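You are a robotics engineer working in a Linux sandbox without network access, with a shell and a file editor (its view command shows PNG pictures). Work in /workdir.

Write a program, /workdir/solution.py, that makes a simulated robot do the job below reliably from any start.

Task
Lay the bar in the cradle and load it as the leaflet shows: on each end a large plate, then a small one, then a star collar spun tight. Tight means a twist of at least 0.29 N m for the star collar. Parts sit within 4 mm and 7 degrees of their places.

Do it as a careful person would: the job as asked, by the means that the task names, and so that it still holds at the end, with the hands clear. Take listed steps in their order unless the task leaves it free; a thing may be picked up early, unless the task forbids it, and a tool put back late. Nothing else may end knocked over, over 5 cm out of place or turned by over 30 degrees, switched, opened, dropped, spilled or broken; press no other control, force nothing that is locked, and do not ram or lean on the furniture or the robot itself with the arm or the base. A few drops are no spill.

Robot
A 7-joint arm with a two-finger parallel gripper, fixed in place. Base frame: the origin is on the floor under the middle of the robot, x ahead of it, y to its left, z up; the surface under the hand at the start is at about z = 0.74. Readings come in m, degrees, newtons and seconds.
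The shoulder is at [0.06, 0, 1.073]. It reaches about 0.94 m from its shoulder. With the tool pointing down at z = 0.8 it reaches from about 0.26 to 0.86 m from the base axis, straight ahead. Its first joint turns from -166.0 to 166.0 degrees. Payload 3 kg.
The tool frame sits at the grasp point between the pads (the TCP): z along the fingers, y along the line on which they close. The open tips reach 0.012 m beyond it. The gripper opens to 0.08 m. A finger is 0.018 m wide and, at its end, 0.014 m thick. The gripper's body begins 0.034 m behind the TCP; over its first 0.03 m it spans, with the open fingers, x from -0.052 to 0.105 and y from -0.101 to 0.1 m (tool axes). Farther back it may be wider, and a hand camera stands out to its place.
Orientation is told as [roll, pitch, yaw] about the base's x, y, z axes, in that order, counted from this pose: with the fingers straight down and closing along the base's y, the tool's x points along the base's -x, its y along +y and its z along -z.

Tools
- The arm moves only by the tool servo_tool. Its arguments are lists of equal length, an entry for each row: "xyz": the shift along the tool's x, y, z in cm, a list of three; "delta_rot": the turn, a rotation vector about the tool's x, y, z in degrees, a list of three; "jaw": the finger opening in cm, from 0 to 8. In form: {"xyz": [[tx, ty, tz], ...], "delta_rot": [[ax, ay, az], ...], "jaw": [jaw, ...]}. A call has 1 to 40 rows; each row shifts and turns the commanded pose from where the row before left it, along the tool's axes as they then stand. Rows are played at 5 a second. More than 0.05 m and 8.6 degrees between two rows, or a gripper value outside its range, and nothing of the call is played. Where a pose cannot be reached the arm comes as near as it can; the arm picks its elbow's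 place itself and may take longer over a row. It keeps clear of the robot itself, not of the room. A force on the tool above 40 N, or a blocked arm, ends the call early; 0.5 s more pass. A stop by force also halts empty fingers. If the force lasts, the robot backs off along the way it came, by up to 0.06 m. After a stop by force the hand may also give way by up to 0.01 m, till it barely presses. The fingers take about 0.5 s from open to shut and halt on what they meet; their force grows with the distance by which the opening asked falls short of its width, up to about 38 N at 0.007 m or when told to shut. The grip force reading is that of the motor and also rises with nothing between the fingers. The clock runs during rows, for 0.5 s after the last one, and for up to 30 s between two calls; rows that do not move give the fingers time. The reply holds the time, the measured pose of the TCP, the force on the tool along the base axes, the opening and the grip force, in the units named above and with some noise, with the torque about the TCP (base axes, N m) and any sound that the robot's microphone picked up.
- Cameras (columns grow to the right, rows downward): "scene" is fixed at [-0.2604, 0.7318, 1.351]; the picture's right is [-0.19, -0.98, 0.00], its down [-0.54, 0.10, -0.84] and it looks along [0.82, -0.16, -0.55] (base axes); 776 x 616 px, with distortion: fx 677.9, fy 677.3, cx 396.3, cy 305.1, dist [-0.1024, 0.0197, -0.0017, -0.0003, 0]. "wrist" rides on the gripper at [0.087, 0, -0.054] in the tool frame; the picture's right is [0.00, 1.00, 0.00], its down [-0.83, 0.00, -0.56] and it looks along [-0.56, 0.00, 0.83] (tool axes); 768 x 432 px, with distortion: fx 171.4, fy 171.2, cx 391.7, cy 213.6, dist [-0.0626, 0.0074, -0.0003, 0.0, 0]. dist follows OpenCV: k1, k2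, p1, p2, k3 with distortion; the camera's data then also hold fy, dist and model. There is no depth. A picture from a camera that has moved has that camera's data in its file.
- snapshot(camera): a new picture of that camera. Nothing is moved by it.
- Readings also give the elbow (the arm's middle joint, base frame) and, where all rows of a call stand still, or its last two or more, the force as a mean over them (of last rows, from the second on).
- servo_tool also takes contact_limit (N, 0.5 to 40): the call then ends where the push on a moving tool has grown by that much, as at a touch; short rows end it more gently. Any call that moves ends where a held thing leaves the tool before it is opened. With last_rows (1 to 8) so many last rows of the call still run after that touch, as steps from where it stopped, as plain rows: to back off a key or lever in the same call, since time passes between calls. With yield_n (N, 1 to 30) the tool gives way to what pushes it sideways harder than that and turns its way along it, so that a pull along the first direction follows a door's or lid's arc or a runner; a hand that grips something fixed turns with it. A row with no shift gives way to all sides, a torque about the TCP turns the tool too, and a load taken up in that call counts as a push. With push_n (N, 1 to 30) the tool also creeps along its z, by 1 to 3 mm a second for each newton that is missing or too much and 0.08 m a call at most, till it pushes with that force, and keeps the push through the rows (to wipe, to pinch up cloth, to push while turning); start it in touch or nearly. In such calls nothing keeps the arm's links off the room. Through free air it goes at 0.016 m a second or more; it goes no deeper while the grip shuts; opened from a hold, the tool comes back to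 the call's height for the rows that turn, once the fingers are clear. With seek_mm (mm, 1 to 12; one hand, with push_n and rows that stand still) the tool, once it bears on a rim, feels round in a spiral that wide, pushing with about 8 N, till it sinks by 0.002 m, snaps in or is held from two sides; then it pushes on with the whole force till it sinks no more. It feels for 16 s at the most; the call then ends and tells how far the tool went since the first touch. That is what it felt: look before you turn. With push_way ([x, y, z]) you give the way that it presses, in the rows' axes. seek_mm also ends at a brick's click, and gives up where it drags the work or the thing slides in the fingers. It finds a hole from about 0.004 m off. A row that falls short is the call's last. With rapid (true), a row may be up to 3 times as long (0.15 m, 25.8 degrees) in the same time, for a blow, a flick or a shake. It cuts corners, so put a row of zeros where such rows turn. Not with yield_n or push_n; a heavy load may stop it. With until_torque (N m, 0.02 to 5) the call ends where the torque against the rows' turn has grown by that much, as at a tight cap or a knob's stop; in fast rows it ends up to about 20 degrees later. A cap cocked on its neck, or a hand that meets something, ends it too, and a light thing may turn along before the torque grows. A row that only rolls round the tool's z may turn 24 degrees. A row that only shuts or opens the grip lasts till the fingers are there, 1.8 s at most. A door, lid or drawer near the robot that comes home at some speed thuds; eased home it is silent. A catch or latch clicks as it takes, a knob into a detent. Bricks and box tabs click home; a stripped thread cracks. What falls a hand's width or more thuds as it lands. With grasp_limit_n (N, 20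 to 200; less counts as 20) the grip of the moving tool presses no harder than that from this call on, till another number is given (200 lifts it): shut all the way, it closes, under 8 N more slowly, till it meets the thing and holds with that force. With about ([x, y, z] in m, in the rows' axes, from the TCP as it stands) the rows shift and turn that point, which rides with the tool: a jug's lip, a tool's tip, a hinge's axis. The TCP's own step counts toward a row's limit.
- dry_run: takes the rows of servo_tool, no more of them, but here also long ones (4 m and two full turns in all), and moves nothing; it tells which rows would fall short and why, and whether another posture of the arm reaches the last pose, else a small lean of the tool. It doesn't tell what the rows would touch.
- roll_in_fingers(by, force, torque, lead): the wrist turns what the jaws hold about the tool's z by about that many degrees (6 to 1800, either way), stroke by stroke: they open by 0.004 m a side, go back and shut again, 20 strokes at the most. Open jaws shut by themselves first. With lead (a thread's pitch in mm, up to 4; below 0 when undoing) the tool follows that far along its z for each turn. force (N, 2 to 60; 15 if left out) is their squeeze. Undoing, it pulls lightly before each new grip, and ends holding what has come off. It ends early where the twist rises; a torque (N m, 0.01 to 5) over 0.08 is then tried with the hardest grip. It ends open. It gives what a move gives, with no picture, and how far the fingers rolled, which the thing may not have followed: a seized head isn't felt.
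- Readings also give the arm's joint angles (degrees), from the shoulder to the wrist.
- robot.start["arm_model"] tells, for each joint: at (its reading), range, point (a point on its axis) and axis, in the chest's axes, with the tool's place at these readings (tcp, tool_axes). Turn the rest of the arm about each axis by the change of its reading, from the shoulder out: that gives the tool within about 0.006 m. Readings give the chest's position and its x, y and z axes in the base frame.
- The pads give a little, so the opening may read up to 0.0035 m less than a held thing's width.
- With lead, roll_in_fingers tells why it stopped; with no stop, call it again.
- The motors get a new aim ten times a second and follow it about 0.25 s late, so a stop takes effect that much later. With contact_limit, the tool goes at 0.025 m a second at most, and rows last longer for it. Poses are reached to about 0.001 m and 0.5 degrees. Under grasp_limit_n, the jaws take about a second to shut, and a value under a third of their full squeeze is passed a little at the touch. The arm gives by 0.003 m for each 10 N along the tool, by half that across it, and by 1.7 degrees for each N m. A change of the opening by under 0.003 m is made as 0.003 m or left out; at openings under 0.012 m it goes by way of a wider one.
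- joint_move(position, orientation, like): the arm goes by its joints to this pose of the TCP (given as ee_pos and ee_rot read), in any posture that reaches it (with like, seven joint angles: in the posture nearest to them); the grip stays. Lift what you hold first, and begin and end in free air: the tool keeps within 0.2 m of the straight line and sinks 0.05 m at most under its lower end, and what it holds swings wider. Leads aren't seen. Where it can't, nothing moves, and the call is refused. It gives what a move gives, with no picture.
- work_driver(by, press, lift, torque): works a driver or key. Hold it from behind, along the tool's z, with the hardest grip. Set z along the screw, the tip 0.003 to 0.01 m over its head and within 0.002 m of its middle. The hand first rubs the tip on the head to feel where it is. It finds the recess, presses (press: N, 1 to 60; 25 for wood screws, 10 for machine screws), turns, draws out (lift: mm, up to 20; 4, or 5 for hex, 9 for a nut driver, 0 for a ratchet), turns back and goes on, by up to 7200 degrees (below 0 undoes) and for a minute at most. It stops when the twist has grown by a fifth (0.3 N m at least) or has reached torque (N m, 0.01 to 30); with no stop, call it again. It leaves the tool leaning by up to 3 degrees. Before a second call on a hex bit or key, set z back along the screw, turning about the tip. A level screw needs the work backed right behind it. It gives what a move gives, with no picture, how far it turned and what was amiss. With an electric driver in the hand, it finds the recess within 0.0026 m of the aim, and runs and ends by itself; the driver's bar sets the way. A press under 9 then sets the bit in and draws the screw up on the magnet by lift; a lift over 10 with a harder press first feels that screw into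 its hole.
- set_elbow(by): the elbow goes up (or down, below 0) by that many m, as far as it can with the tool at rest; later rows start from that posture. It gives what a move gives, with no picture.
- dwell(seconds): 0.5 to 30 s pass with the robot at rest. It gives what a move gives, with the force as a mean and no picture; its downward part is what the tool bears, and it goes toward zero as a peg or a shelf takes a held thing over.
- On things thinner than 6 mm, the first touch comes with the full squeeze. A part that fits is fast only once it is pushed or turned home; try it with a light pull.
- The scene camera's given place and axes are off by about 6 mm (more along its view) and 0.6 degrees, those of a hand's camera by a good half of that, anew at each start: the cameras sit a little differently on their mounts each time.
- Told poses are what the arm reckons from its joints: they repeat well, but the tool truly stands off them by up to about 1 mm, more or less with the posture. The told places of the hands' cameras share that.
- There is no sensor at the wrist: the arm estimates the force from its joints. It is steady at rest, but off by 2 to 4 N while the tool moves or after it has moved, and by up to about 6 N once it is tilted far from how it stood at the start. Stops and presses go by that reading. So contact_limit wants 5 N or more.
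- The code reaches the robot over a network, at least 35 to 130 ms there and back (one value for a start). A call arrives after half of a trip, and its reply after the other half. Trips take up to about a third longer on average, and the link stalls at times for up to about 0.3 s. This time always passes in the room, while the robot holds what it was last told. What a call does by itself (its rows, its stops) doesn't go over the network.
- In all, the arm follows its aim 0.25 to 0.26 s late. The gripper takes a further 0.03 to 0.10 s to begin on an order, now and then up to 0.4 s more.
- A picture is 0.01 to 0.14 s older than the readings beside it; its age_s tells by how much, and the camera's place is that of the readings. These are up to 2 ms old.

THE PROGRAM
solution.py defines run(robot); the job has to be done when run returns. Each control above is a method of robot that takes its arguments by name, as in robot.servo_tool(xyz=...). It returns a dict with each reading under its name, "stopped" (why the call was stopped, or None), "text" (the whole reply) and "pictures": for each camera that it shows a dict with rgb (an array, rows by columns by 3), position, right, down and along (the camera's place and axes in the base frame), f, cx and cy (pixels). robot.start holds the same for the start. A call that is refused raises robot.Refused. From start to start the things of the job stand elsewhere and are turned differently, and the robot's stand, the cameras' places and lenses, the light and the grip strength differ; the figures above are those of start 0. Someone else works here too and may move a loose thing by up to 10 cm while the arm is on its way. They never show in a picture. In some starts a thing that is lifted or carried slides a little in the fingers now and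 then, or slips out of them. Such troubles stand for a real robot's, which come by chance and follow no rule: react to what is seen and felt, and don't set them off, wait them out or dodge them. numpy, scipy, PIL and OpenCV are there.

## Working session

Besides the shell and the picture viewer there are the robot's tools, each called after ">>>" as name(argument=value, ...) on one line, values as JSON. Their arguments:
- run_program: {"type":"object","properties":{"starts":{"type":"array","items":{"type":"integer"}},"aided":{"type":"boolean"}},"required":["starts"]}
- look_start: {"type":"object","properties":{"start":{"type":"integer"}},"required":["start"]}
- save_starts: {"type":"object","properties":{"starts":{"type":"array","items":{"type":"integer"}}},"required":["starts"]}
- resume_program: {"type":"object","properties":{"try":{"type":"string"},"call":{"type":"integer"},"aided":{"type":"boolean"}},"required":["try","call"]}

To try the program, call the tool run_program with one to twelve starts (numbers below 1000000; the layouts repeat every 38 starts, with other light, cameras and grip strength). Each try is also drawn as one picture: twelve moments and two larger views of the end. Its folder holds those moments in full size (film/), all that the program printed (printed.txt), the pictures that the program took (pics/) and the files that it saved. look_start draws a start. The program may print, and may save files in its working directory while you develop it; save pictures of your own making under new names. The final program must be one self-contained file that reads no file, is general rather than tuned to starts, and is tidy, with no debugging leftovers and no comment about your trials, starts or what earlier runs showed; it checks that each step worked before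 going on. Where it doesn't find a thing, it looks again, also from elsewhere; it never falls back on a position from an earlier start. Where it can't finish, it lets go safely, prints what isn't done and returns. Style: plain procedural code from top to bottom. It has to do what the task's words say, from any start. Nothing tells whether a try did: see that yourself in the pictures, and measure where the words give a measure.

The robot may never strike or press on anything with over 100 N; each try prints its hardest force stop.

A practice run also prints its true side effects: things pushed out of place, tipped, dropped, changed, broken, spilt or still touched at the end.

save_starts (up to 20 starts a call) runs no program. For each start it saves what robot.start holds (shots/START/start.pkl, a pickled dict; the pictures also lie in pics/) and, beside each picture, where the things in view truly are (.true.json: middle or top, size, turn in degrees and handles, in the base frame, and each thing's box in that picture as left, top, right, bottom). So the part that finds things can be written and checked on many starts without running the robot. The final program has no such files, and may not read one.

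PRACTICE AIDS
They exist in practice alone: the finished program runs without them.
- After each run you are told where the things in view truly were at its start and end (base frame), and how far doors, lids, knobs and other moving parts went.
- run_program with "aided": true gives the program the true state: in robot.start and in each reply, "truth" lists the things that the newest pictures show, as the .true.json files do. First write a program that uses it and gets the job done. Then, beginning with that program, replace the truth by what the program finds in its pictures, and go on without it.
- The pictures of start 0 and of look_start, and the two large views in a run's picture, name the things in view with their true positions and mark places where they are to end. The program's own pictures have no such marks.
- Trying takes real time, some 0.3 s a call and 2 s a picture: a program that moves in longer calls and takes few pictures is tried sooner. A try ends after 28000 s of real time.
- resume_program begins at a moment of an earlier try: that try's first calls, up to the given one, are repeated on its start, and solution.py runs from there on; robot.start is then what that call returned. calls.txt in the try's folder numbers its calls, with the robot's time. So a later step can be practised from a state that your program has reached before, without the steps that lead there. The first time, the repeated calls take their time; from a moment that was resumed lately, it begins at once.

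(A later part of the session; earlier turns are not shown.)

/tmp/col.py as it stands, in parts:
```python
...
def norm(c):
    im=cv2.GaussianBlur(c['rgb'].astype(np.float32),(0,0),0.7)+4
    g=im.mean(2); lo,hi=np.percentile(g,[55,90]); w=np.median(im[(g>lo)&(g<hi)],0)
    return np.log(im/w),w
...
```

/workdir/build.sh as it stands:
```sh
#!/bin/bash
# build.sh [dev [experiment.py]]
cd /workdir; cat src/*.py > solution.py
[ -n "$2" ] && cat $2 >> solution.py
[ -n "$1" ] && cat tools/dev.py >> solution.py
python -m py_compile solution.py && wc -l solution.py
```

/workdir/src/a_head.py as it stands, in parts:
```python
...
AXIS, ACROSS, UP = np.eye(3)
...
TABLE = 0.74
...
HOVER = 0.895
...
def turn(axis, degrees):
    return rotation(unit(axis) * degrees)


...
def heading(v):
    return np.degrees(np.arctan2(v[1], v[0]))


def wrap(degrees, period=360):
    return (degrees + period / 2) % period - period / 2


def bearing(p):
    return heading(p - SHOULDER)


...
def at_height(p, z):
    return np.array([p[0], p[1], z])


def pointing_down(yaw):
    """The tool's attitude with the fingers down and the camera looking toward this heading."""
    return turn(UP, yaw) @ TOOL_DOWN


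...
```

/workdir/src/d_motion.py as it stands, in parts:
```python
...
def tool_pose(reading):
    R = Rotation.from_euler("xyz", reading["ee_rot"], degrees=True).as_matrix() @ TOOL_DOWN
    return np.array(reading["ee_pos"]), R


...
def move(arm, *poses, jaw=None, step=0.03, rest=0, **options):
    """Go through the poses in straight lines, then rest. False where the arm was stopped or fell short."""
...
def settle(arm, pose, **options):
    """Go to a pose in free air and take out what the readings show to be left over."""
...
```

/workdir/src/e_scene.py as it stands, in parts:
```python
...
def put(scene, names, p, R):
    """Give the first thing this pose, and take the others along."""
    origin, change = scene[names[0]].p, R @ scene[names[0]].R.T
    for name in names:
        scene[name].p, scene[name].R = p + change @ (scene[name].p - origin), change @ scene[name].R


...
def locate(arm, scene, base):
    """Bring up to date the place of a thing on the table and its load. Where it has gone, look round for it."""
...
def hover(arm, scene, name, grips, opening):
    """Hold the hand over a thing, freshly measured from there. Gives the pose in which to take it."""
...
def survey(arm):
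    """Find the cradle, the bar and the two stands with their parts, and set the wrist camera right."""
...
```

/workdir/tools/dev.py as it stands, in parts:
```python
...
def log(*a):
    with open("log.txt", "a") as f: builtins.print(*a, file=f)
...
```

>>> run_program(starts=[37,0,1,2,3,4,5,10,16,17,18,23], aided=true)

```text
start 37: the program ran to its end; ended at 850 s after 503 calls; force stops 0; side effects: none; picture: runs/032_start37/film.png
truly, at the start (base frame, m): dumbbell cradle middle [0.417, 0.559, 0.788], turned -45.0 degrees; dumbbell bar middle [0.347, 0.44, 0.762], turned -129.0 degrees; large weight plate middle [0.205, 0.625, 0.794], turned 53.0 degrees; small weight plate middle [0.165, 0.659, 0.784], turned -127.0 degrees; large weight plate middle [0.556, 0.458, 0.794], turned -147.0 degrees; small weight plate middle [0.582, 0.412, 0.784], turned 33.0 degrees; star collar middle [0.123, 0.689, 0.772], turned 136.0 degrees; star collar middle [0.611, 0.369, 0.772], turned -64.0 degrees; plate stand middle [0.583, 0.413, 0.751], turned -57.0 degrees
truly, at the end (base frame, m): dumbbell cradle middle [0.393, 0.545, 0.788], turned -29.0 degrees; dumbbell bar middle [0.394, 0.545, 0.825], turned -119.0 degrees; large weight plate middle [0.334, 0.577, 0.824], turned -119.0 degrees; small weight plate middle [0.323, 0.583, 0.824], turned -119.0 degrees; large weight plate middle [0.452, 0.512, 0.825], turned -119.0 degrees; star collar middle [0.304, 0.594, 0.825], turned 61.0 degrees; plate stand middle [0.165, 0.658, 0.751], turned -37.0 degrees
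TROUBLE the fingers did not close on the left collar
calls 503 real 1163

start 0: the program ran to its end; ended at 1134 s after 651 calls; force stops 0; side effects: none; picture: runs/032_start0/film.png
truly, at the start (base frame, m): dumbbell cradle middle [0.512, 0.631, 0.788], turned 24.0 degrees; dumbbell bar middle [0.412, 0.535, 0.762], turned -137.0 degrees; large weight plate middle [0.33, 0.722, 0.794], turned 80.0 degrees; small weight plate middle [0.279, 0.734, 0.784], turned -100.0 degrees; large weight plate middle [0.734, 0.413, 0.794], turned -151.0 degrees; small weight plate middle [0.757, 0.366, 0.784], turned 29.0 degrees; star collar middle [0.228, 0.742, 0.772], turned 163.0 degrees; star collar middle [0.784, 0.321, 0.772], turned -67.0 degrees; plate stand middle [0.279, 0.733, 0.751], turned -10.0 degrees
truly, at the end (base frame, m): dumbbell cradle middle [0.503, 0.545, 0.788], turned -27.0 degrees; dumbbell bar middle [0.504, 0.544, 0.825], turned 62.0 degrees; large weight plate middle [0.445, 0.576, 0.825], turned 62.0 degrees; small weight plate middle [0.434, 0.581, 0.825], turned 62.0 degrees; large weight plate middle [0.564, 0.513, 0.826], turned 62.0 degrees; small weight plate middle [0.575, 0.507, 0.825], turned 62.0 degrees; star collar middle [0.421, 0.588, 0.825], turned -118.0 degrees; star collar middle [0.588, 0.501, 0.825], turned 62.0 degrees; plate stand middle [0.279, 0.733, 0.751], turned -10.0 degrees; leaflet middle [0.685, 0.756, 0.873], turned -45.0 degrees
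TROUBLE the cradle was not found
calls 651 real 1608

start 1: the program ran to its end; ended at 199 s after 118 calls; force stops 0; side effects: bell collar right is still touched; picture: runs/032_start1/film.png
truly, at the start (base frame, m): dumbbell cradle middle [0.487, 0.545, 0.788], turned 132.0 degrees; dumbbell bar middle [0.38, 0.43, 0.762], turned -134.0 degrees; large weight plate middle [0.234, 0.628, 0.794], turned 57.0 degrees; small weight plate middle [0.192, 0.659, 0.784], turned -123.0 degrees; large weight plate middle [0.632, 0.293, 0.794], turned -146.0 degrees; small weight plate middle [0.659, 0.249, 0.784], turned 34.0 degrees; star collar middle [0.148, 0.687, 0.772], turned 140.0 degrees; star collar middle [0.689, 0.206, 0.772], turned -63.0 degrees
truly, at the end (base frame, m): dumbbell cradle middle [0.474, 0.527, 0.788], turned 146.0 degrees; dumbbell bar middle [0.475, 0.526, 0.825], turned -124.0 degrees; large weight plate middle [0.419, 0.564, 0.824], turned 56.0 degrees; small weight plate middle [0.409, 0.57, 0.824], turned -125.0 degrees; large weight plate middle [0.531, 0.487, 0.824], turned -124.0 degrees; small weight plate middle [0.541, 0.48, 0.824], turned -124.0 degrees; star collar middle [0.148, 0.687, 0.772], turned -32.0 degrees; star collar middle [0.582, 0.454, 0.823], turned 55.0 degrees; plate stand middle [0.66, 0.249, 0.751], turned -56.0 degrees; leaflet middle [0.581, 0.75, 0.873], turned -42.0 degrees; plate stand middle [0.192, 0.658, 0.751], turned -33.0 degrees
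TROUBLE the cradle is not where it was
calls 118 real 258

start 2: the program ran to its end; ended at 283 s after 184 calls; force stops 1, the hardest at 40 N; side effects: bell collar right is still touched; picture: runs/032_start2/film.png
truly, at the start (base frame, m): dumbbell cradle middle [0.385, 0.592, 0.788], turned -145.0 degrees; dumbbell bar middle [0.209, 0.55, 0.762], turned -132.0 degrees; large weight plate middle [0.05, 0.743, 0.794], turned 8.0 degrees; small weight plate middle [0.046, 0.795, 0.784], turned -172.0 degrees; large weight plate middle [0.56, 0.458, 0.794], turned -143.0 degrees; small weight plate middle [0.589, 0.414, 0.784], turned 36.0 degrees; star collar middle [0.038, 0.846, 0.772], turned 91.0 degrees; star collar middle [0.621, 0.373, 0.772], turned -60.0 degrees; plate stand middle [0.59, 0.415, 0.751], turned -54.0 degrees
truly, at the end (base frame, m): dumbbell cradle middle [0.373, 0.574, 0.788], turned 166.0 degrees; dumbbell bar middle [0.374, 0.574, 0.825], turned -105.0 degrees; large weight plate middle [0.309, 0.59, 0.824], turned -105.0 degrees; small weight plate middle [0.297, 0.594, 0.824], turned 75.0 degrees; large weight plate middle [0.44, 0.556, 0.824], turned -105.0 degrees; small weight plate middle [0.452, 0.553, 0.824], turned -105.0 degrees; star collar middle [0.038, 0.845, 0.772], turned -82.0 degrees; star collar middle [0.499, 0.541, 0.823], turned 76.0 degrees; plate stand middle [0.59, 0.414, 0.751], turned -54.0 degrees; leaflet middle [0.499, 0.781, 0.873], turned -47.0 degrees
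TROUBLE the cradle is not where it was
calls 184 real 432

start 3: the program ran to its end; ended at 88 s after 62 calls; force stops 2, the hardest at 40 N; side effects: bell bar is still touched; picture: runs/032_start3/film.png
truly, at the start (base frame, m): dumbbell cradle middle [0.549, 0.44, 0.788], turned 26.0 degrees; dumbbell bar middle [0.5, 0.244, 0.762], turned -133.0 degrees; large weight plate middle [0.426, 0.607, 0.794], turned 74.0 degrees; small weight plate middle [0.377, 0.625, 0.784], turned -106.0 degrees; large weight plate middle [0.78, 0.154, 0.794], turned -173.0 degrees; small weight plate middle [0.784, 0.102, 0.784], turned 7.0 degrees; star collar middle [0.326, 0.638, 0.772], turned 157.0 degrees; star collar middle [0.791, 0.05, 0.772], turned -90.0 degrees
truly, at the end (base frame, m): dumbbell cradle middle [0.549, 0.445, 0.788], turned -40.0 degrees; dumbbell bar middle [0.555, 0.445, 0.858], turned 170.0 degrees; large weight plate middle [0.426, 0.607, 0.794], turned 74.0 degrees; small weight plate middle [0.377, 0.625, 0.784], turned -106.0 degrees; large weight plate middle [0.78, 0.154, 0.794], turned -173.0 degrees; small weight plate middle [0.784, 0.102, 0.784], turned 7.0 degrees; star collar middle [0.326, 0.638, 0.772], turned 157.0 degrees; star collar middle [0.791, 0.05, 0.772], turned -90.0 degrees; leaflet middle [0.756, 0.544, 0.873], turned -45.0 degrees; plate stand middle [0.376, 0.624, 0.751], turned -16.0 degrees; plate stand middle [0.785, 0.102, 0.751], turned -83.0 degrees
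TROUBLE the bar did not go into the cradle
calls 62 real 104

start 4: the program ran to its end; ended at 168 s after 109 calls; force stops 0; side effects: none; picture: runs/032_start4/film.png
truly, at the start (base frame, m): dumbbell cradle middle [0.795, 0.079, 0.788], turned 108.0 degrees; dumbbell bar middle [0.629, 0.165, 0.762], turned -178.0 degrees; large weight plate middle [0.782, 0.323, 0.794], turned -14.0 degrees; small weight plate middle [0.797, 0.373, 0.784], turned 165.0 degrees; large weight plate middle [0.822, -0.127, 0.794], turned -176.0 degrees; small weight plate middle [0.822, -0.179, 0.784], turned 3.0 degrees; star collar middle [0.81, 0.423, 0.772], turned 69.0 degrees; star collar middle [0.826, -0.231, 0.772], turned -93.0 degrees
truly, at the end (base frame, m): dumbbell cradle middle [0.742, 0.073, 0.788], turned 108.0 degrees; dumbbell bar middle [0.743, 0.072, 0.825], turned -162.0 degrees; large weight plate middle [0.722, 0.136, 0.824], turned 18.0 degrees; small weight plate middle [0.718, 0.148, 0.824], turned -162.0 degrees; large weight plate middle [0.764, 0.008, 0.824], turned -162.0 degrees; small weight plate middle [0.768, -0.004, 0.824], turned -162.0 degrees; star collar middle [0.81, 0.423, 0.772], turned -104.0 degrees; plate stand middle [0.796, 0.373, 0.751], turned -105.0 degrees
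TROUBLE the left small plate is not home
calls 109 real 227

start 5: the program ran to its end; ended at 631 s after 370 calls; force stops 0; side effects: none; picture: runs/032_start5/film.png
truly, at the start (base frame, m): dumbbell cradle middle [0.572, 0.568, 0.788], turned 170.0 degrees; dumbbell bar middle [0.402, 0.504, 0.762], turned -135.0 degrees; large weight plate middle [0.326, 0.751, 0.794], turned 26.0 degrees; small weight plate middle [0.306, 0.799, 0.784], turned -154.0 degrees; large weight plate middle [0.582, 0.32, 0.794], turned -132.0 degrees; small weight plate middle [0.618, 0.283, 0.784], turned 48.0 degrees; star collar middle [0.283, 0.846, 0.772], turned 109.0 degrees; star collar middle [0.658, 0.249, 0.772], turned -49.0 degrees
truly, at the end (base frame, m): dumbbell cradle middle [0.516, 0.505, 0.788], turned 145.0 degrees; dumbbell bar middle [0.517, 0.504, 0.825], turned -125.0 degrees; large weight plate middle [0.461, 0.543, 0.824], turned -125.0 degrees; small weight plate middle [0.451, 0.55, 0.824], turned -125.0 degrees; large weight plate middle [0.572, 0.466, 0.824], turned -125.0 degrees; small weight plate middle [0.582, 0.458, 0.824], turned 55.0 degrees; star collar middle [0.283, 0.846, 0.772], turned -65.0 degrees; star collar middle [0.595, 0.449, 0.825], turned -125.0 degrees; plate stand middle [0.619, 0.283, 0.751], turned -42.0 degrees; leaflet middle [0.685, 0.756, 0.873], turned -45.0 degrees; plate stand middle [0.306, 0.799, 0.751], turned -64.0 degrees
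TROUBLE the fingers met something on their way to the right collar
calls 370 real 823

start 10: the program ran to its end; ended at 733 s after 419 calls; force stops 1, the hardest at 40 N; side effects: none; picture: runs/032_start10/film.png
truly, at the start (base frame, m): dumbbell cradle middle [0.372, 0.761, 0.788], turned 75.0 degrees; dumbbell bar middle [0.309, 0.607, 0.762], turned -132.0 degrees; large weight plate middle [0.174, 0.73, 0.794], turned 44.0 degrees; small weight plate middle [0.14, 0.77, 0.784], turned -136.0 degrees; large weight plate middle [0.545, 0.547, 0.794], turned -128.0 degrees; small weight plate middle [0.584, 0.512, 0.784], turned 52.0 degrees; star collar middle [0.103, 0.806, 0.772], turned 127.0 degrees; star collar middle [0.626, 0.481, 0.772], turned -44.0 degrees
truly, at the end (base frame, m): dumbbell cradle middle [0.366, 0.655, 0.788], turned 161.0 degrees; dumbbell bar middle [0.365, 0.655, 0.825], turned 71.0 degrees; large weight plate middle [0.301, 0.676, 0.824], turned 71.0 degrees; small weight plate middle [0.289, 0.68, 0.824], turned 71.0 degrees; large weight plate middle [0.429, 0.634, 0.824], turned 71.0 degrees; small weight plate middle [0.441, 0.63, 0.824], turned 71.0 degrees; star collar middle [0.218, 0.696, 0.749], turned 19.0 degrees; star collar middle [0.455, 0.625, 0.825], turned -109.0 degrees; plate stand middle [0.14, 0.768, 0.751], turned -46.0 degrees; plate stand middle [0.585, 0.513, 0.751], turned -38.0 degrees
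TROUBLE the cradle was not found
calls 419 real 979

start 16: the program ran to its end; ended at 202 s after 136 calls; force stops 2, the hardest at 40 N; side effects: none; picture: runs/032_start16/film.png
truly, at the start (base frame, m): dumbbell cradle middle [0.435, 0.607, 0.788], turned -155.0 degrees; dumbbell bar middle [0.372, 0.457, 0.762], turned -141.0 degrees; large weight plate middle [0.274, 0.779, 0.794], turned 66.0 degrees; small weight plate middle [0.228, 0.802, 0.784], turned -114.0 degrees; large weight plate middle [0.527, 0.369, 0.794], turned -123.0 degrees; small weight plate middle [0.569, 0.338, 0.784], turned 57.0 degrees; star collar middle [0.18, 0.822, 0.772], turned 150.0 degrees; star collar middle [0.613, 0.311, 0.772], turned -40.0 degrees; plate stand middle [0.569, 0.339, 0.751], turned -33.0 degrees
truly, at the end (base frame, m): dumbbell cradle middle [0.415, 0.583, 0.788], turned 157.0 degrees; dumbbell bar middle [0.416, 0.583, 0.825], turned -113.0 degrees; large weight plate middle [0.354, 0.61, 0.824], turned -113.0 degrees; small weight plate middle [0.343, 0.615, 0.824], turned -113.0 degrees; large weight plate middle [0.478, 0.556, 0.824], turned -113.0 degrees; small weight plate middle [0.489, 0.551, 0.824], turned 67.0 degrees; star collar middle [0.18, 0.822, 0.772], turned -24.0 degrees; star collar middle [0.612, 0.311, 0.772], turned 147.0 degrees; plate stand middle [0.227, 0.801, 0.751], turned -24.0 degrees
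TROUBLE the left small plate is not home
calls 136 real 263

start 17: the program ran to its end; ended at 749 s after 449 calls; force stops 0; side effects: none; picture: runs/032_start17/film.png
truly, at the start (base frame, m): dumbbell cradle middle [0.513, 0.624, 0.788], turned -36.0 degrees; dumbbell bar middle [0.367, 0.508, 0.762], turned -131.0 degrees; large weight plate middle [0.307, 0.753, 0.794], turned 9.0 degrees; small weight plate middle [0.302, 0.805, 0.784], turned -171.0 degrees; large weight plate middle [0.655, 0.479, 0.794], turned -140.0 degrees; small weight plate middle [0.686, 0.437, 0.784], turned 40.0 degrees; star collar middle [0.293, 0.856, 0.772], turned 93.0 degrees; star collar middle [0.721, 0.398, 0.772], turned -57.0 degrees
truly, at the end (base frame, m): dumbbell cradle middle [0.463, 0.556, 0.788], turned -35.0 degrees; dumbbell bar middle [0.462, 0.557, 0.825], turned 55.0 degrees; large weight plate middle [0.407, 0.596, 0.824], turned 55.0 degrees; small weight plate middle [0.397, 0.603, 0.824], turned -125.0 degrees; large weight plate middle [0.518, 0.518, 0.826], turned 55.0 degrees; small weight plate middle [0.528, 0.511, 0.826], turned 55.0 degrees; star collar middle [0.292, 0.856, 0.772], turned -81.0 degrees; star collar middle [0.54, 0.503, 0.825], turned 55.0 degrees; plate stand middle [0.301, 0.805, 0.751], turned -81.0 degrees
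TROUBLE the fingers met something on their way to the left collar
calls 449 real 1144

start 18: the program ran to its end; ended at 170 s after 104 calls; force stops 0; side effects: none; picture: runs/032_start18/film.png
truly, at the start (base frame, m): dumbbell cradle middle [0.492, 0.665, 0.788], turned -52.0 degrees; dumbbell bar middle [0.32, 0.612, 0.762], turned -149.0 degrees; large weight plate middle [0.203, 0.781, 0.794], turned 55.0 degrees; small weight plate middle [0.162, 0.813, 0.784], turned -125.0 degrees; large weight plate middle [0.617, 0.476, 0.794], turned -108.0 degrees; small weight plate middle [0.665, 0.458, 0.784], turned 72.0 degrees; star collar middle [0.119, 0.842, 0.772], turned 138.0 degrees; star collar middle [0.715, 0.442, 0.772], turned -25.0 degrees; room door middle [0.259, -0.259, 0.999], turned to 0.0 degrees (shut 0.0, open 100.0)
truly, at the end (base frame, m): dumbbell cradle middle [0.438, 0.564, 0.788], turned -30.0 degrees; dumbbell bar middle [0.437, 0.565, 0.825], turned -120.0 degrees; large weight plate middle [0.379, 0.599, 0.824], turned -120.0 degrees; small weight plate middle [0.162, 0.813, 0.784], turned -125.0 degrees; large weight plate middle [0.496, 0.531, 0.824], turned -120.0 degrees; small weight plate middle [0.507, 0.525, 0.824], turned -120.0 degrees; star collar middle [0.119, 0.842, 0.772], turned -42.0 degrees; star collar middle [0.715, 0.442, 0.772], turned 128.0 degrees; plate stand middle [0.665, 0.458, 0.751], turned -18.0 degrees
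truly, parts that move: room door turns from 0 (shut) to 100 (open) degrees: 0 at the start, 0 to 0 on the way, 0 at the end
TROUBLE the right small plate is not home
calls 104 real 226

start 23: the program ran to its end; ended at 247 s after 166 calls; force stops 2, the hardest at 40 N; side effects: none; picture: runs/032_start23/film.png
truly, at the start (base frame, m): dumbbell cradle middle [0.582, 0.223, 0.788], turned -136.0 degrees; dumbbell bar middle [0.407, 0.229, 0.762], turned -140.0 degrees; large weight plate middle [0.371, 0.5, 0.794], turned 40.0 degrees; small weight plate middle [0.339, 0.542, 0.784], turned -140.0 degrees; large weight plate middle [0.745, 0.105, 0.794], turned -154.0 degrees; small weight plate middle [0.765, 0.057, 0.784], turned 25.0 degrees; star collar middle [0.305, 0.581, 0.772], turned 123.0 degrees; star collar middle [0.788, 0.011, 0.772], turned -71.0 degrees; leaflet middle [0.623, 0.513, 0.873], turned -45.0 degrees; plate stand middle [0.338, 0.541, 0.751], turned -50.0 degrees
truly, at the end (base frame, m): dumbbell cradle middle [0.566, 0.212, 0.788], turned -63.0 degrees; dumbbell bar middle [0.567, 0.211, 0.825], turned -153.0 degrees; large weight plate middle [0.535, 0.271, 0.824], turned 23.0 degrees; small weight plate middle [0.53, 0.282, 0.824], turned -152.0 degrees; large weight plate middle [0.598, 0.151, 0.824], turned -153.0 degrees; small weight plate middle [0.603, 0.14, 0.824], turned 27.0 degrees; star collar middle [0.305, 0.581, 0.772], turned -50.0 degrees; star collar middle [0.788, 0.011, 0.772], turned 90.0 degrees; plate stand middle [0.338, 0.542, 0.751], turned -50.0 degrees; leaflet middle [0.623, 0.513, 0.873], turned -45.0 degrees
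TROUBLE the left small plate is not home
calls 166 real 365
```

```bash
cd /workdir; cat > tools/lg.sh <<'E'
#!/bin/bash
# lg.sh run from to  -> compact log lines between calls
awk -v a=$2 -v b=$3 '{ if (match($0,/^  \[[0-9]+\]/)) n=substr($0,4,RLENGTH-4)+0; if (n>=a && n<=b) print }' runs/$1/log.txt | grep -v "snap wrist\|>> search\|>> find" | sed 's/servo //; s/np.float64//g; s/, /,/g; s/ tilt [0-9]*//g; s/stopped in //; s/(the readings.*//; s/; the commanded.*//' | cut -c1-${4:-170}
E
chmod +x tools/lg.sh; for s in 4 16 18 23; do echo "== $s"; grep -A2 ">> distance_out.*small" runs/032_start$s/log.txt >/dev/null; grep "MEASURE.*small\|<< distance_out" runs/032_start$s/log.txt | grep -v "stand err" | sed 's/ tilt [0-9]*//g' | cut -c1-110 | tail -12; done; tools/lg.sh 032_start18 88 104
```

```text
== 4
MEASURE#21 True 0.91 moved 0.4 right small plate err ax -0.2 lat -0.0 z 0.5 yaw -0.0
<< distance_out 0.10178278823415789
MEASURE#23 True 0.58 moved 0.4 right small plate err ax -1.7 lat 0.5 z 0.5 yaw 0.1
<< distance_out 0.08037400436129317
MEASURE#25 True 0.71 moved 0.7 left small plate err ax 0.2 lat 0.1 z -0.0 yaw 0.4
MEASURE#26 True 0.89 moved 1.3 left small plate err ax 0.3 lat -0.9 z 0.1 yaw -1.1
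MEASURE#29 True 0.59 moved 0.6 left small plate err ax 0.1 lat 0.2 z 0.5 yaw -0.1
<< distance_out 0.10137851267742996
MEASURE#31 True 0.61 moved 2.5 left small plate err ax 2.2 lat -0.2 z 0.5 yaw -0.0
<< distance_out 0.08254452034358623
MEASURE#33 True 0.56 moved 2.5 left small plate err ax 2.2 lat -0.1 z 0.5 yaw -0.0
<< distance_out 0.08250552665965478
== 16
MEASURE#27 True 0.83 moved 0.1 right small plate err ax -0.4 lat -0.4 z 0.5 yaw -1.1
<< distance_out 0.10128573195098034
MEASURE#29 True 0.60 moved 0.0 right small plate err ax 1.0 lat 1.2 z 0.5 yaw -0.9
<< distance_out 0.0799874148474985
MEASURE#31 True 0.71 moved 0.3 left small plate err ax 1.2 lat 0.1 z -0.0 yaw -0.0
MEASURE#32 True 0.90 moved 1.7 left small plate err ax 0.2 lat -1.2 z -0.6 yaw -0.1
MEASURE#35 True 0.76 moved 1.8 left small plate err ax -0.9 lat 1.6 z 0.5 yaw -1.0
<< distance_out 0.10348374567224532
MEASURE#37 True 0.59 moved 3.4 left small plate err ax -2.4 lat 0.3 z 0.5 yaw -0.9
<< distance_out 0.08343206899875975
MEASURE#39 True 0.57 moved 3.4 left small plate err ax -2.6 lat 0.4 z 0.5 yaw -0.9
<< distance_out 0.08341313423394234
== 18
<< distance_out 0.06876784106769632
<< distance_out 0.06763310581188207
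MEASURE#19 True 0.92 moved 0.5 right small plate err ax 0.3 lat 0.1 z -0.0 yaw -0.3
MEASURE#20 True 0.91 moved 2.4 right small plate err ax 0.1 lat 2.7 z -1.2 yaw -10.0
MEASURE#23 True 0.72 moved 0.4 right small plate err ax 0.1 lat 0.3 z 0.5 yaw -1.9
<< distance_out 0.10182468597647035
MEASURE#25 True 0.58 moved 3.0 right small plate err ax -1.8 lat -1.2 z 0.5 yaw -0.3
<< distance_out 0.08297645078899184
MEASURE#27 True 0.60 moved 3.1 right small plate err ax -2.2 lat -1.0 z 0.5 yaw -0.3
<< distance_out 0.08314276951237805
== 23
MEASURE#39 True 0.91 moved 0.2 right small plate err ax -0.2 lat -0.2 z 0.5 yaw -0.3
<< distance_out 0.10113626694103695
MEASURE#41 True 0.60 moved 0.1 right small plate err ax -1.4 lat 0.0 z 0.5 yaw -0.2
<< distance_out 0.08007560192988293
MEASURE#43 True 0.84 moved 0.6 left small plate err ax 0.1 lat -0.7 z -1.0 yaw 0.2
MEASURE#44 True 0.96 moved 2.3 left small plate err ax -0.0 lat -2.1 z -1.2 yaw -14.6
MEASURE#47 True 0.89 moved 0.9 left small plate err ax -0.6 lat -0.3 z 0.5 yaw -0.3
<< distance_out 0.10310093965167703
MEASURE#49 True 0.53 moved 2.4 left small plate err ax 1.4 lat -0.3 z 0.4 yaw 1.1
<< distance_out 0.08251905842488157
MEASURE#51 True 0.42 moved 2.7 left small plate err ax 1.6 lat -0.4 z 0.2 yaw 0.7
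<< distance_out 0.08311693528223428
  [88] n5 j0.0 t150 p [0.5263,0.5118,0.9153] [-0.3,0.0,60.1] F [1.1,1.1,0.9] w 0.0 27.5 q [63,36,-18,92,13,54,-20]  
>> distance_out right small plate call 88
MEASURE#24 True 0.56 moved 1.3 cradle err ax 2.8 lat -1.8 z 0.0 yaw -0.3; bar err ax 1.4 lat -1.4 z -0.5 yaw -0.3
MEASURE#25 True 0.58 moved 3.0 right small plate err ax -1.8 lat -1.2 z 0.5 yaw -0.3
<< distance_out 0.08297645078899184
  [90] n3 j0.0 t152 p [0.5317,0.5109,0.8526] [-0.2,-0.1,60.1] F [0.5,0.9,1.1] w 0.0 27.6 q [62,42,-18,92,15,48,-22]  
  [91] n5 j0.0 t153 p [0.5237,0.5154,0.8542] [-0.3,-0.1,60.0] F [6.7,-5.1,2.8] w 0.0 26.8 q [63,42,-17,92,15,48,-20]  
  [92] n5 j0.0 t155 p [0.5268,0.5135,0.9149] [-0.3,0.0,60.1] F [-0.2,-0.2,0.2] w 0.0 28.0 q [63,36,-18,92,13,54,-20]  
>> distance_out right small plate call 92
MEASURE#26 True 0.53 moved 0.2 cradle err ax 2.6 lat -1.7 z 0.0 yaw -0.3; bar err ax 1.2 lat -1.3 z -0.5 yaw -0.3
MEASURE#27 True 0.60 moved 3.1 right small plate err ax -2.2 lat -1.0 z 0.5 yaw -0.3
<< distance_out 0.08314276951237805
  [94] n3 j0.0 t157 p [0.532,0.5108,0.8528] [-0.3,-0.1,60.1] F [-0.2,0.5,2.7] w 0.0 27.4 q [62,42,-18,92,15,48,-22]  
  [95] n5 j0.0 t158 p [0.5235,0.5157,0.8542] [-0.3,-0.1,60.0] F [8.3,-4.9,3.6] w 0.0 26.9 q [63,42,-18,92,15,48,-21]  
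  [96] n5 j0.0 t160 p [0.5265,0.5136,0.9148] [-0.3,0.0,60.1] F [-0.8,0.0,1.6] w 0.0 27.7 q [63,36,-18,92,13,54,-20]  
PRINT TROUBLE the right small plate is not home
  [97] n1 j8.0 t161 p [0.5263,0.5135,0.9303] [-0.3,0.0,60.1] F [0.4,1.1,1.4] w 0.08 0.1 q [63,35,-18,91,12,56,-19]  
>> look_round call 98
  [99] n12 j8.0 t164 p [0.5199,0.3574,0.999] [0.3,0.0,-1.9] F [0.5,-0.7,0.6] w 0.08 0.1 q [71,12,-35,116,9,54,34]  
  [101] n11 j8.0 t167 p [0.4469,0.4254,1.0006] [-0.1,0.3,47.7] F [-0.7,-0.1,0.7] w 0.08 0.1 q [72,10,-25,118,5,54,-4]  
  [103] n11 j8.0 t170 p [0.3717,0.493,0.9996] [-0.2,0.0,97.7] F [0.6,-0.5,0.2] w 0.08 0.1 q [76,11,-19,116,4,53,-43]  
PRINT calls 104 real 226
```

```bash
cd /workdir && tools/lg.sh 032_start3 7 62 190
```

```text
  [7] n10 j8.0 t16 p [0.5508,0.4385,0.8955] [0.0,-0.2,116.0] F [0.3,0.1,0.0] w 0.08 0.2 q [32,31,10,102,-7,48,-70]  
MEASURE#0 True 0.96 moved 2.7 cradle err ax 0.8 lat 0.7 z 0.0 yaw 0.5
  [9] n3 j8.0 t17 p [0.5497,0.4413,0.8629] [0.2,0.2,116.5] F [1.3,0.8,-0.6] w 0.08 0.0 q [33,35,10,102,-8,45,-69]  
  [10] n2 j8.0 t18 p [0.5496,0.4411,0.863] [-0.1,-0.2,116.5] F [0.9,0.4,-0.5] w 0.08 0.0 q [33,34,10,102,-8,44,-70]  
  [11] n4 j8.0 t20 p [0.5499,0.441,0.8285] [-0.1,-0.2,116.5] F [0.8,1.6,0.1] w 0.08 0.1 q [33,38,10,102,-9,41,-69]  
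  [12] n35 j8.0 t25 p [0.5487,0.4415,0.8337] [0.6,-0.1,73.8] F [1.2,-0.9,0.1] w 0.08 0.0 q [40,37,3,102,-2,41,-31] STOP row 24: the force on the tool passed its limit at 40 N 
  [13] n3 j8.0 t26 p [0.5502,0.4411,0.8284] [-0.3,-0.1,80.4] F [1.6,-0.1,0.3] w 0.08 0.1 q [39,38,3,102,-4,40,-36]  
  [14] n4 j8.0 t28 p [0.5497,0.4412,0.8958] [-0.3,-0.1,80.3] F [1.6,0.2,-0.4] w 0.08 0.0 q [38,31,4,102,-3,47,-36]  
MEASURE#1 True 0.97 moved 1.0 cradle err ax 1.1 lat 0.7 z 0.0 yaw 0.7
  [16] n4 j8.0 t29 p [0.551,0.442,0.896] [-0.3,-0.1,79.3] F [1.4,0.7,-0.6] w 0.08 0.1 q [38,31,4,102,-3,47,-35]  
MEASURE#2 True 0.97 moved 0.4 cradle err ax 0.9 lat 1.1 z 0.0 yaw 0.8
  [18] n3 j8.0 t30 p [0.5498,0.4412,0.8631] [-0.2,0.0,79.9] F [1.3,1.1,0.7] w 0.08 0.0 q [38,34,4,102,-4,44,-36]  
  [19] n2 j8.0 t31 p [0.55,0.442,0.863] [0.3,0.0,79.8] F [1.4,1.2,0.1] w 0.08 0.0 q [38,34,4,102,-3,44,-36]  
  [20] n4 j8.0 t33 p [0.5505,0.442,0.8281] [-0.2,0.0,79.8] F [0.3,-0.1,-0.8] w 0.08 0.1 q [38,38,4,102,-4,41,-35]  
  [21] n18 j8.0 t38 p [0.5502,0.4441,0.8337] [-0.1,-0.4,43.9] F [-0.9,0.7,11.1] w 0.0797 0.0 q [44,37,-2,101,2,41,-3]  
  [22] n1 j8.0 t38 p [0.5505,0.4423,0.8275] [-0.3,0.1,47.8] F [0.8,1.0,-0.8] w 0.08 0.1 q [44,38,-2,101,1,41,-6]  
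  [23] n4 j8.0 t40 p [0.5502,0.4421,0.8947] [-0.3,0.2,47.9] F [0.2,0.8,-0.3] w 0.08 0.2 q [45,31,-3,102,2,48,-7]  
MEASURE#3 True 0.92 moved 3.2 cradle err ax 0.9 lat 1.0 z 0.0 yaw 0.3
>> lay_bar call 24
>> take bar 0.048 0.027 0.865 call 24
  [25] n16 j4.8 t44 p [0.5007,0.2433,0.8954] [-0.1,0.1,135.9] F [0.4,-0.7,0.1] w 0.048 0.1 q [21,9,8,137,-2,34,-105]  
MEASURE#4 True 0.69 moved 1.5 bar err ax -0.5 lat -1.1 z -0.0 yaw -0.3
  [27] n5 j4.8 t48 p [0.5009,0.2443,0.8038] [0.0,0.1,136.9] F [-0.3,1.0,0.0] w 0.048 0.0 q [23,22,5,136,-5,22,-104]  
  [28] n2 j4.8 t49 p [0.5009,0.2443,0.8039] [0.0,0.1,136.9] F [-0.4,1.2,0.0] w 0.048 0.0 q [23,22,5,136,-5,22,-104]  
  [29] n5 j4.8 t52 p [0.5012,0.2445,0.7645] [0.0,0.1,136.4] F [0.5,0.0,-1.2] w 0.048 0.1 q [24,28,4,134,-7,18,-103]  
  [30] n2 j0.0 t52 p [0.5006,0.2441,0.7645] [0.4,-0.3,136.5] F [-1.2,-2.0,-1.0] w 0.0275 30.3 q [23,28,5,134,-6,18,-103] STOP row 1: the force on the tool passed its limit at 40 N 
  [31] n8 j0.0 t55 p [0.5011,0.2439,0.8673] [0.4,-0.3,136.6] F [0.1,1.1,-9.6] w 0.0275 29.7 q [20,13,8,136,-3,31,-106]  
  [32] n11 j0.0 t58 p [0.551,0.4458,0.8675] [-0.2,0.0,139.8] F [0.7,0.8,-10.0] w 0.0275 30.5 q [34,34,10,101,-8,45,-93]  
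MEASURE#5 True 0.57 moved 1.1 bar err ax 0.8 lat 0.4 z 1.0 yaw -3.3
MEASURE#6 True 0.86 moved 1.8 cradle err ax -0.9 lat 0.9 z 0.0 yaw 0.0
  [34] n2 j0.0 t59 p [0.5502,0.4468,0.8664] [-0.1,0.0,140.3] F [1.0,1.2,-9.5] w 0.0275 30.2 q [34,35,10,101,-8,45,-93]  
  [35] n2 j0.0 t60 p [0.5492,0.4471,0.8677] [-0.1,0.0,140.3] F [0.5,1.2,-9.3] w 0.0275 29.7 q [34,34,10,101,-8,45,-93]  
  [36] n10 j0.0 t62 p [0.5489,0.4461,0.8344] [0.2,0.2,140.0] F [-2.1,0.2,-7.5] w 0.0275 30.3 q [34,38,9,101,-9,42,-92] STOP row 10: the force on the tool changed by as much as was asked
  [37] n3 j0.0 t63 p [0.5498,0.4469,0.8664] [0.3,0.2,140.0] F [0.3,0.3,-9.4] w 0.0275 30.4 q [33,35,10,101,-8,46,-92]  
MEASURE#7 True 0.29 moved 1.2 bar err ax 0.5 lat 1.4 z 6.4 yaw -0.1
MEASURE#8 True 0.96 moved 0.4 cradle err ax -1.2 lat 0.9 z 0.0 yaw -0.1
  [39] n2 j0.0 t64 p [0.5497,0.4484,0.8675] [0.2,2.4,140.0] F [0.2,-0.2,-8.9] w 0.0275 29.5 q [35,35,9,101,-11,45,-90]  
  [40] n2 j0.0 t65 p [0.5498,0.4483,0.8667] [0.0,2.8,140.0] F [-0.1,-0.2,-9.1] w 0.0275 30.0 q [35,34,9,101,-11,45,-90]  
  [41] n10 j0.0 t67 p [0.5498,0.4482,0.8476] [-0.2,2.6,140.1] F [-0.9,-0.4,-7.8] w 0.0275 30.1 q [35,36,9,101,-11,43,-90] STOP row 7: the force on the tool changed by as much as was asked
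  [42] n2 j0.0 t68 p [0.5495,0.4479,0.8669] [0.1,2.8,139.7] F [-0.1,0.1,-8.3] w 0.0275 30.0 q [35,35,9,101,-11,45,-89]  
MEASURE#9 True 0.49 moved 0.5 bar err ax 0.4 lat 1.7 z 6.4 yaw -3.6
MEASURE#10 True 0.93 moved 0.5 cradle err ax -0.7 lat 1.2 z 0.0 yaw -0.2
  [44] n2 j0.0 t69 p [0.5484,0.45,0.867] [0.1,6.2,139.1] F [0.6,0.2,-8.3] w 0.0275 30.1 q [37,34,7,101,-14,45,-86]  
  [45] n2 j0.0 t70 p [0.5485,0.4498,0.8682] [0.1,6.2,139.1] F [1.1,0.0,-8.4] w 0.0275 30.0 q [37,34,7,101,-14,45,-86]  
  [46] n10 j0.0 t72 p [0.5486,0.4482,0.8456] [0.2,5.9,139.3] F [-1.1,-2.9,-7.1] w 0.0275 29.7 q [37,36,7,101,-15,43,-86] STOP row 7: the force on the tool changed by as much as was asked
  [47] n2 j0.0 t73 p [0.5485,0.4512,0.8674] [-0.4,6.3,139.2] F [-0.1,0.1,-8.4] w 0.0275 29.6 q [37,34,8,101,-15,45,-85]  
MEASURE#11 True 0.51 moved 0.5 bar err ax 0.4 lat 1.2 z 5.5 yaw 11.0
MEASURE#12 True 0.93 moved 0.0 cradle err ax -0.8 lat 1.2 z 0.0 yaw -0.1
  [49] n2 j0.0 t74 p [0.551,0.4487,0.868] [-0.5,10.7,139.1] F [-0.3,-0.8,-9.0] w 0.0275 30.0 q [40,34,5,101,-19,45,-82]  
  [50] n2 j0.0 t75 p [0.5509,0.4473,0.8684] [0.2,11.4,139.2] F [0.2,-0.2,-9.1] w 0.0275 29.4 q [40,34,5,101,-20,46,-81]  
  [51] n10 j0.0 t77 p [0.5501,0.4481,0.8476] [0.2,11.4,139.2] F [-1.6,2.1,-9.6] w 0.0275 29.9 q [40,36,4,101,-20,44,-80] STOP row 6: the force on the tool changed by as much as was asked
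  [52] n2 j0.0 t78 p [0.5518,0.4459,0.868] [0.0,10.7,139.2] F [0.0,1.4,-9.8] w 0.0275 30.5 q [39,34,5,101,-19,45,-82]  
MEASURE#13 True 0.47 moved 0.4 bar err ax 0.9 lat 1.1 z 5.9 yaw 14.8
MEASURE#14 True 0.95 moved 0.0 cradle err ax -0.8 lat 1.2 z 0.0 yaw -0.0
  [54] n2 j0.0 t79 p [0.547,0.4502,0.8683] [-0.1,16.0,139.5] F [0.3,1.5,-9.5] w 0.0275 30.3 q [43,34,3,101,-25,46,-77]  
  [55] n2 j0.0 t80 p [0.5462,0.4515,0.8685] [-0.3,16.4,138.9] F [0.5,1.7,-9.8] w 0.0275 30.1 q [44,34,2,101,-25,46,-76]  
  [56] n10 j0.0 t82 p [0.5465,0.4496,0.8461] [-0.1,16.4,139.6] F [0.2,-4.8,-6.0] w 0.0275 29.8 q [43,36,2,101,-26,44,-75] STOP row 7: the force on the tool changed by as much as was asked
  [57] n2 j0.0 t83 p [0.5451,0.4535,0.8684] [0.0,16.4,139.0] F [0.2,1.0,-9.1] w 0.0275 30.2 q [43,34,3,101,-25,47,-76]  
MEASURE#15 True 0.52 moved 0.7 bar err ax 0.9 lat 1.2 z 5.1 yaw 1.9
MEASURE#16 True 0.87 moved 1.0 cradle err ax 0.2 lat 1.2 z 0.0 yaw -0.0
  [59] n2 j0.0 t84 p [0.5514,0.4484,0.8687] [0.0,20.0,139.0] F [0.7,1.2,-9.5] w 0.0275 30.0 q [45,35,1,100,-28,48,-73]  
  [60] n2 j0.0 t85 p [0.5523,0.4461,0.8692] [0.0,19.9,139.0] F [0.8,1.2,-9.6] w 0.0275 30.3 q [45,34,1,101,-28,47,-73]  
  [61] n10 j0.0 t87 p [0.5516,0.4446,0.8481] [0.2,19.8,139.2] F [-1.4,-0.8,-6.6] w 0.0275 29.7 q [45,36,1,101,-29,46,-72] STOP row 6: the force on the tool changed by as much as was asked
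  [62] n2 j0.0 t88 p [0.5524,0.448,0.8685] [-0.4,19.9,139.0] F [1.9,1.2,-9.8] w 0.0275 30.3 q [45,35,1,101,-29,47,-73]  
PRINT TROUBLE the bar did not go into the cradle
PRINT calls 62 real 104
```

```bash
cd /workdir && grep -h STOP runs/032_*/log.txt | cut -c1-200 | head -30; for s in 2 10 16 23; do echo == $s; grep -B1 -A1 "STOP.*40 N" runs/032_start$s/log.txt | cut -c1-150; done
```

```text
  [39] servo n10 j0.0 t80 p [0.5141, 0.6316, 0.8335] [-0.2, 0.4, 153.0] F [-0.1, 0.5, -9.0] w 0.0274 38.5 q [44, 61, 17, 60, -18, 61, -92] STOP stopped in row 9: the force on the tool changed by as mu
  [12] servo n40 j8.0 t31 p [0.3742, 0.7598, 0.8438] [7.3, -7.8, 28.8] F [-2.1, -1.4, 2.7] w 0.0799 0.2 q [62, 64, 9, 54, -9, 52, 41] STOP stopped in row 24: the force on the tool passed its limit at 
  [12] servo n27 j8.0 t24 p [0.4343, 0.6088, 0.8325] [0.9, 0.2, 91.0] F [0.1, -1.2, 0.9] w 0.08 0.0 q [50, 47, 11, 85, -9, 50, -28] STOP stopped in row 16: the force on the tool passed its limit at 40
  [21] servo n18 j8.0 t34 p [0.4333, 0.6097, 0.8294] [0.9, 0.2, 87.0] F [-1.3, -1.2, 0.5] w 0.08 0.0 q [50, 47, 11, 85, -9, 50, -24] STOP stopped in row 8: the force on the tool passed its limit at 40
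  [24] servo n30 j8.0 t55 p [0.3863, 0.594, 0.8326] [0.1, -0.5, 69.7] F [-0.3, -0.1, -1.3] w 0.08 0.1 q [54, 40, 8, 97, -8, 43, -4] STOP stopped in row 29: the force on the tool passed its limit at 40
  [12] servo n38 j8.0 t29 p [0.5833, 0.2209, 0.833] [-0.7, -0.2, -4.9] F [1.0, -0.2, -1.7] w 0.0801 0.0 q [31, 25, -8, 123, 5, 32, 24] STOP stopped in row 23: the force on the tool passed its limit at
  [21] servo n21 j8.0 t40 p [0.5848, 0.2212, 0.8306] [-0.5, 0.0, 0.2] F [-1.0, -0.5, 0.2] w 0.0801 0.1 q [30, 26, -6, 123, 4, 32, 20] STOP stopped in row 9: the force on the tool passed its limit at 4
  [45] servo n10 j0.0 t78 p [0.5875, 0.2204, 0.8268] [0.2, 0.0, 116.9] F [-2.5, -1.3, -4.5] w 0.0276 30.0 q [17, 26, 6, 122, -5, 32, -91] STOP stopped in row 10: the force on the tool changed by as mu
  [12] servo n35 j8.0 t25 p [0.5487, 0.4415, 0.8337] [0.6, -0.1, 73.8] F [1.2, -0.9, 0.1] w 0.08 0.0 q [40, 37, 3, 102, -2, 41, -31] STOP stopped in row 24: the force on the tool passed its limit at 4
  [30] servo n2 j0.0 t52 p [0.5006, 0.2441, 0.7645] [0.4, -0.3, 136.5] F [-1.2, -2.0, -1.0] w 0.0275 30.3 q [23, 28, 5, 134, -6, 18, -103] STOP stopped in row 1: the force on the tool passed its limit
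  [36] servo n10 j0.0 t62 p [0.5489, 0.4461, 0.8344] [0.2, 0.2, 140.0] F [-2.1, 0.2, -7.5] w 0.0275 30.3 q [34, 38, 9, 101, -9, 42, -92] STOP stopped in row 10: the force on the tool changed by as muc
  [41] servo n10 j0.0 t67 p [0.5498, 0.4482, 0.8476] [-0.2, 2.6, 140.1] F [-0.9, -0.4, -7.8] w 0.0275 30.1 q [35, 36, 9, 101, -11, 43, -90] STOP stopped in row 7: the force on the tool changed by as m
  [46] servo n10 j0.0 t72 p [0.5486, 0.4482, 0.8456] [0.2, 5.9, 139.3] F [-1.1, -2.9, -7.1] w 0.0275 29.7 q [37, 36, 7, 101, -15, 43, -86] STOP stopped in row 7: the force on the tool changed by as mu
  [51] servo n10 j0.0 t77 p [0.5501, 0.4481, 0.8476] [0.2, 11.4, 139.2] F [-1.6, 2.1, -9.6] w 0.0275 29.9 q [40, 36, 4, 101, -20, 44, -80] STOP stopped in row 6: the force on the tool changed by as mu
  [56] servo n10 j0.0 t82 p [0.5465, 0.4496, 0.8461] [-0.1, 16.4, 139.6] F [0.2, -4.8, -6.0] w 0.0275 29.8 q [43, 36, 2, 101, -26, 44, -75] STOP stopped in row 7: the force on the tool changed by as m
  [61] servo n10 j0.0 t87 p [0.5516, 0.4446, 0.8481] [0.2, 19.8, 139.2] F [-1.4, -0.8, -6.6] w 0.0275 29.7 q [45, 36, 1, 101, -29, 46, -72] STOP stopped in row 6: the force on the tool changed by as m
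  [362] servo n4 j6.6 t618 p [0.5848, 0.4567, 0.8628] [0.4, -15.3, 143.6] F [0.8, -4.5, 3.9] w 0.0693 2.2 q [46, 43, -11, 86, 26, 59, -120] STOP stopped in row 2: the force on the tool changed by as m
== 2
  [23] servo n4 j8.0 t48 p [0.3862, 0.5926, 0.8279] [0.1, 0.0, 125.1] F [-0.4, 0.1, 0.2] w 0.08 0.0 q [45, 42, 18, 96, -17, 44, -54]  
  [24] servo n30 j8.0 t55 p [0.3863, 0.594, 0.8326] [0.1, -0.5, 69.7] F [-0.3, -0.1, -1.3] w 0.08 0.1 q [54, 40, 8, 97, -8, 43, -4] STOP stopped in ro
  [25] servo n3 j8.0 t56 p [0.3856, 0.5925, 0.83] [-0.2, -0.1, 76.2] F [-0.5, 1.3, -0.1] w 0.08 0.1 q [53, 40, 10, 97, -9, 43, -9]  
== 10
  [11] servo n4 j8.0 t26 p [0.3728, 0.759, 0.8324] [9.6, -1.2, -15.6] F [-0.5, 0.3, 1.7] w 0.0799 0.0 q [67, 65, 2, 53, -2, 52, 84]  
  [12] servo n40 j8.0 t31 p [0.3742, 0.7598, 0.8438] [7.3, -7.8, 28.8] F [-2.1, -1.4, 2.7] w 0.0799 0.2 q [62, 64, 9, 54, -9, 52, 41] STOP stopped in 
  [13] servo n6 j8.0 t33 p [0.3711, 0.7597, 0.8427] [8.3, -7.1, 24.2] F [-7.7, -15.7, 18.5] w 0.0792 0.0 q [63, 64, 9, 55, -8, 51, 46]  
== 16
  [11] servo n4 j8.0 t20 p [0.4351, 0.6083, 0.828] [0.0, -0.1, 115.2] F [-2.1, -1.0, 2.5] w 0.08 0.0 q [47, 48, 14, 85, -14, 49, -49]  
  [12] servo n27 j8.0 t24 p [0.4343, 0.6088, 0.8325] [0.9, 0.2, 91.0] F [0.1, -1.2, 0.9] w 0.08 0.0 q [50, 47, 11, 85, -9, 50, -28] STOP stopped in ro
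  [13] servo n3 j8.0 t25 p [0.4355, 0.6091, 0.8289] [0.0, 0.2, 97.4] F [-1.3, -1.1, 1.5] w 0.08 0.1 q [49, 47, 11, 85, -11, 49, -33]  
--
  [20] servo n4 j8.0 t32 p [0.434, 0.6094, 0.8278] [0.1, -0.2, 97.2] F [-1.1, 1.5, 2.2] w 0.08 0.1 q [49, 47, 12, 85, -12, 48, -33]  
  [21] servo n18 j8.0 t34 p [0.4333, 0.6097, 0.8294] [0.9, 0.2, 87.0] F [-1.3, -1.2, 0.5] w 0.08 0.0 q [50, 47, 11, 85, -9, 50, -24] STOP stopped in r
  [22] servo n1 j8.0 t35 p [0.4352, 0.6099, 0.8286] [-0.3, -0.1, 93.7] F [-1.0, -0.9, -0.3] w 0.08 0.0 q [49, 47, 11, 85, -11, 48, -29]  
== 23
  [11] servo n4 j8.0 t24 p [0.5829, 0.222, 0.8284] [-0.2, -0.1, -46.1] F [-0.1, 0.6, 0.7] w 0.0801 0.1 q [39, 27, -16, 123, 13, 32, 60]  
  [12] servo n38 j8.0 t29 p [0.5833, 0.2209, 0.833] [-0.7, -0.2, -4.9] F [1.0, -0.2, -1.7] w 0.0801 0.0 q [31, 25, -8, 123, 5, 32, 24] STOP stopped in
  [13] servo n3 j8.0 t30 p [0.5826, 0.2227, 0.8288] [0.3, -0.1, -11.5] F [-0.9, -0.1, 0.0] w 0.0801 0.1 q [32, 26, -8, 123, 8, 31, 29]  
--
  [20] servo n4 j8.0 t37 p [0.5841, 0.2221, 0.828] [0.3, -0.2, -10.4] F [0.4, -0.3, 1.3] w 0.0801 0.1 q [31, 26, -8, 123, 7, 31, 28]  
  [21] servo n21 j8.0 t40 p [0.5848, 0.2212, 0.8306] [-0.5, 0.0, 0.2] F [-1.0, -0.5, 0.2] w 0.0801 0.1 q [30, 26, -6, 123, 4, 32, 20] STOP stopped in 
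  [22] servo n2 j8.0 t41 p [0.5844, 0.2221, 0.8281] [0.1, 0.0, -6.5] F [0.3, -0.1, 0.4] w 0.0801 0.1 q [30, 26, -7, 123, 6, 31, 25]  
```

```bash
cd /workdir && cat > tools/exp_span.py <<'E'


def experiment(robot):
    arm = SimpleNamespace(robot=robot, reading=robot.start, aim=tool_pose(robot.start), jaw=0.08,
                          shift=np.zeros(3), hold=None)
    scene = survey(arm)
    cradle = scene["cradle"]
    variants = [("notch", 0.072, 0.828), ("diag", 0.08, 0.812), ("diag", 0.072, 0.812), ("diag", 0.08, 0.824), ("notch", 0.08, 0.834)]
    for kind, jaw, z in variants:
        for rep in range(2):
            err = wrap(bearing(cradle.p) + 96 - heading(cradle.R[:, 0]), 180)
            sense = 1 if err > 0 else -1
            amount = 50
            off = 0 if kind == "notch" else -48 * sense
            yaw = bearing(cradle.p) + 45 + wrap(heading(cradle.R[:, 0]) + off + 90 + sense * 28 - bearing(cradle.p) - 45, 180) - sense * 28 - heading(cradle.R[:, 0])
            p, R = hover(arm, scene, "cradle", [(0, ((z - TABLE) * UP, pointing_down(yaw)))], jaw)
            h0, p0 = heading(cradle.R[:, 0]), cradle.p
            settle(arm, (at_height(p, 0.865), R))
            ok = move(arm, (p, R), step=0.01, contact_limit=12)
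            ok2 = ok and move(arm, *[(p, turn(UP, a) @ R) for a in np.linspace(0, sense * (amount + 8), 24)])
            F, zz, yy = arm.reading["force"], arm.reading["ee_pos"][2], wrap(heading(tool_pose(arm.reading)[1][:, 1]) - heading(R[:, 1]))
            turned = heading(arm.aim[1][:, 1]) - heading(R[:, 1]) - 8 * sense
            move(arm, (p, turn(UP, turned) @ R), step=0.002)
            put(scene, ["cradle"], cradle.p, turn(UP, turned) @ cradle.R)
            move(arm, (at_height(p, HOVER), arm.aim[1]), rest=1)
            locate(arm, scene, "cradle")
            log("RESULT", kind, jaw, z, ok, ok2, "hand %.0f turned %.0f moved %.0f" % (yy, wrap(heading(cradle.R[:, 0]) - h0), 1e3 * np.linalg.norm(cradle.p - p0)), F, "rise %.1f" % (1e3 * (zz - z)))
E
./build.sh dev tools/exp_span.py
```

```text
947 solution.py
```

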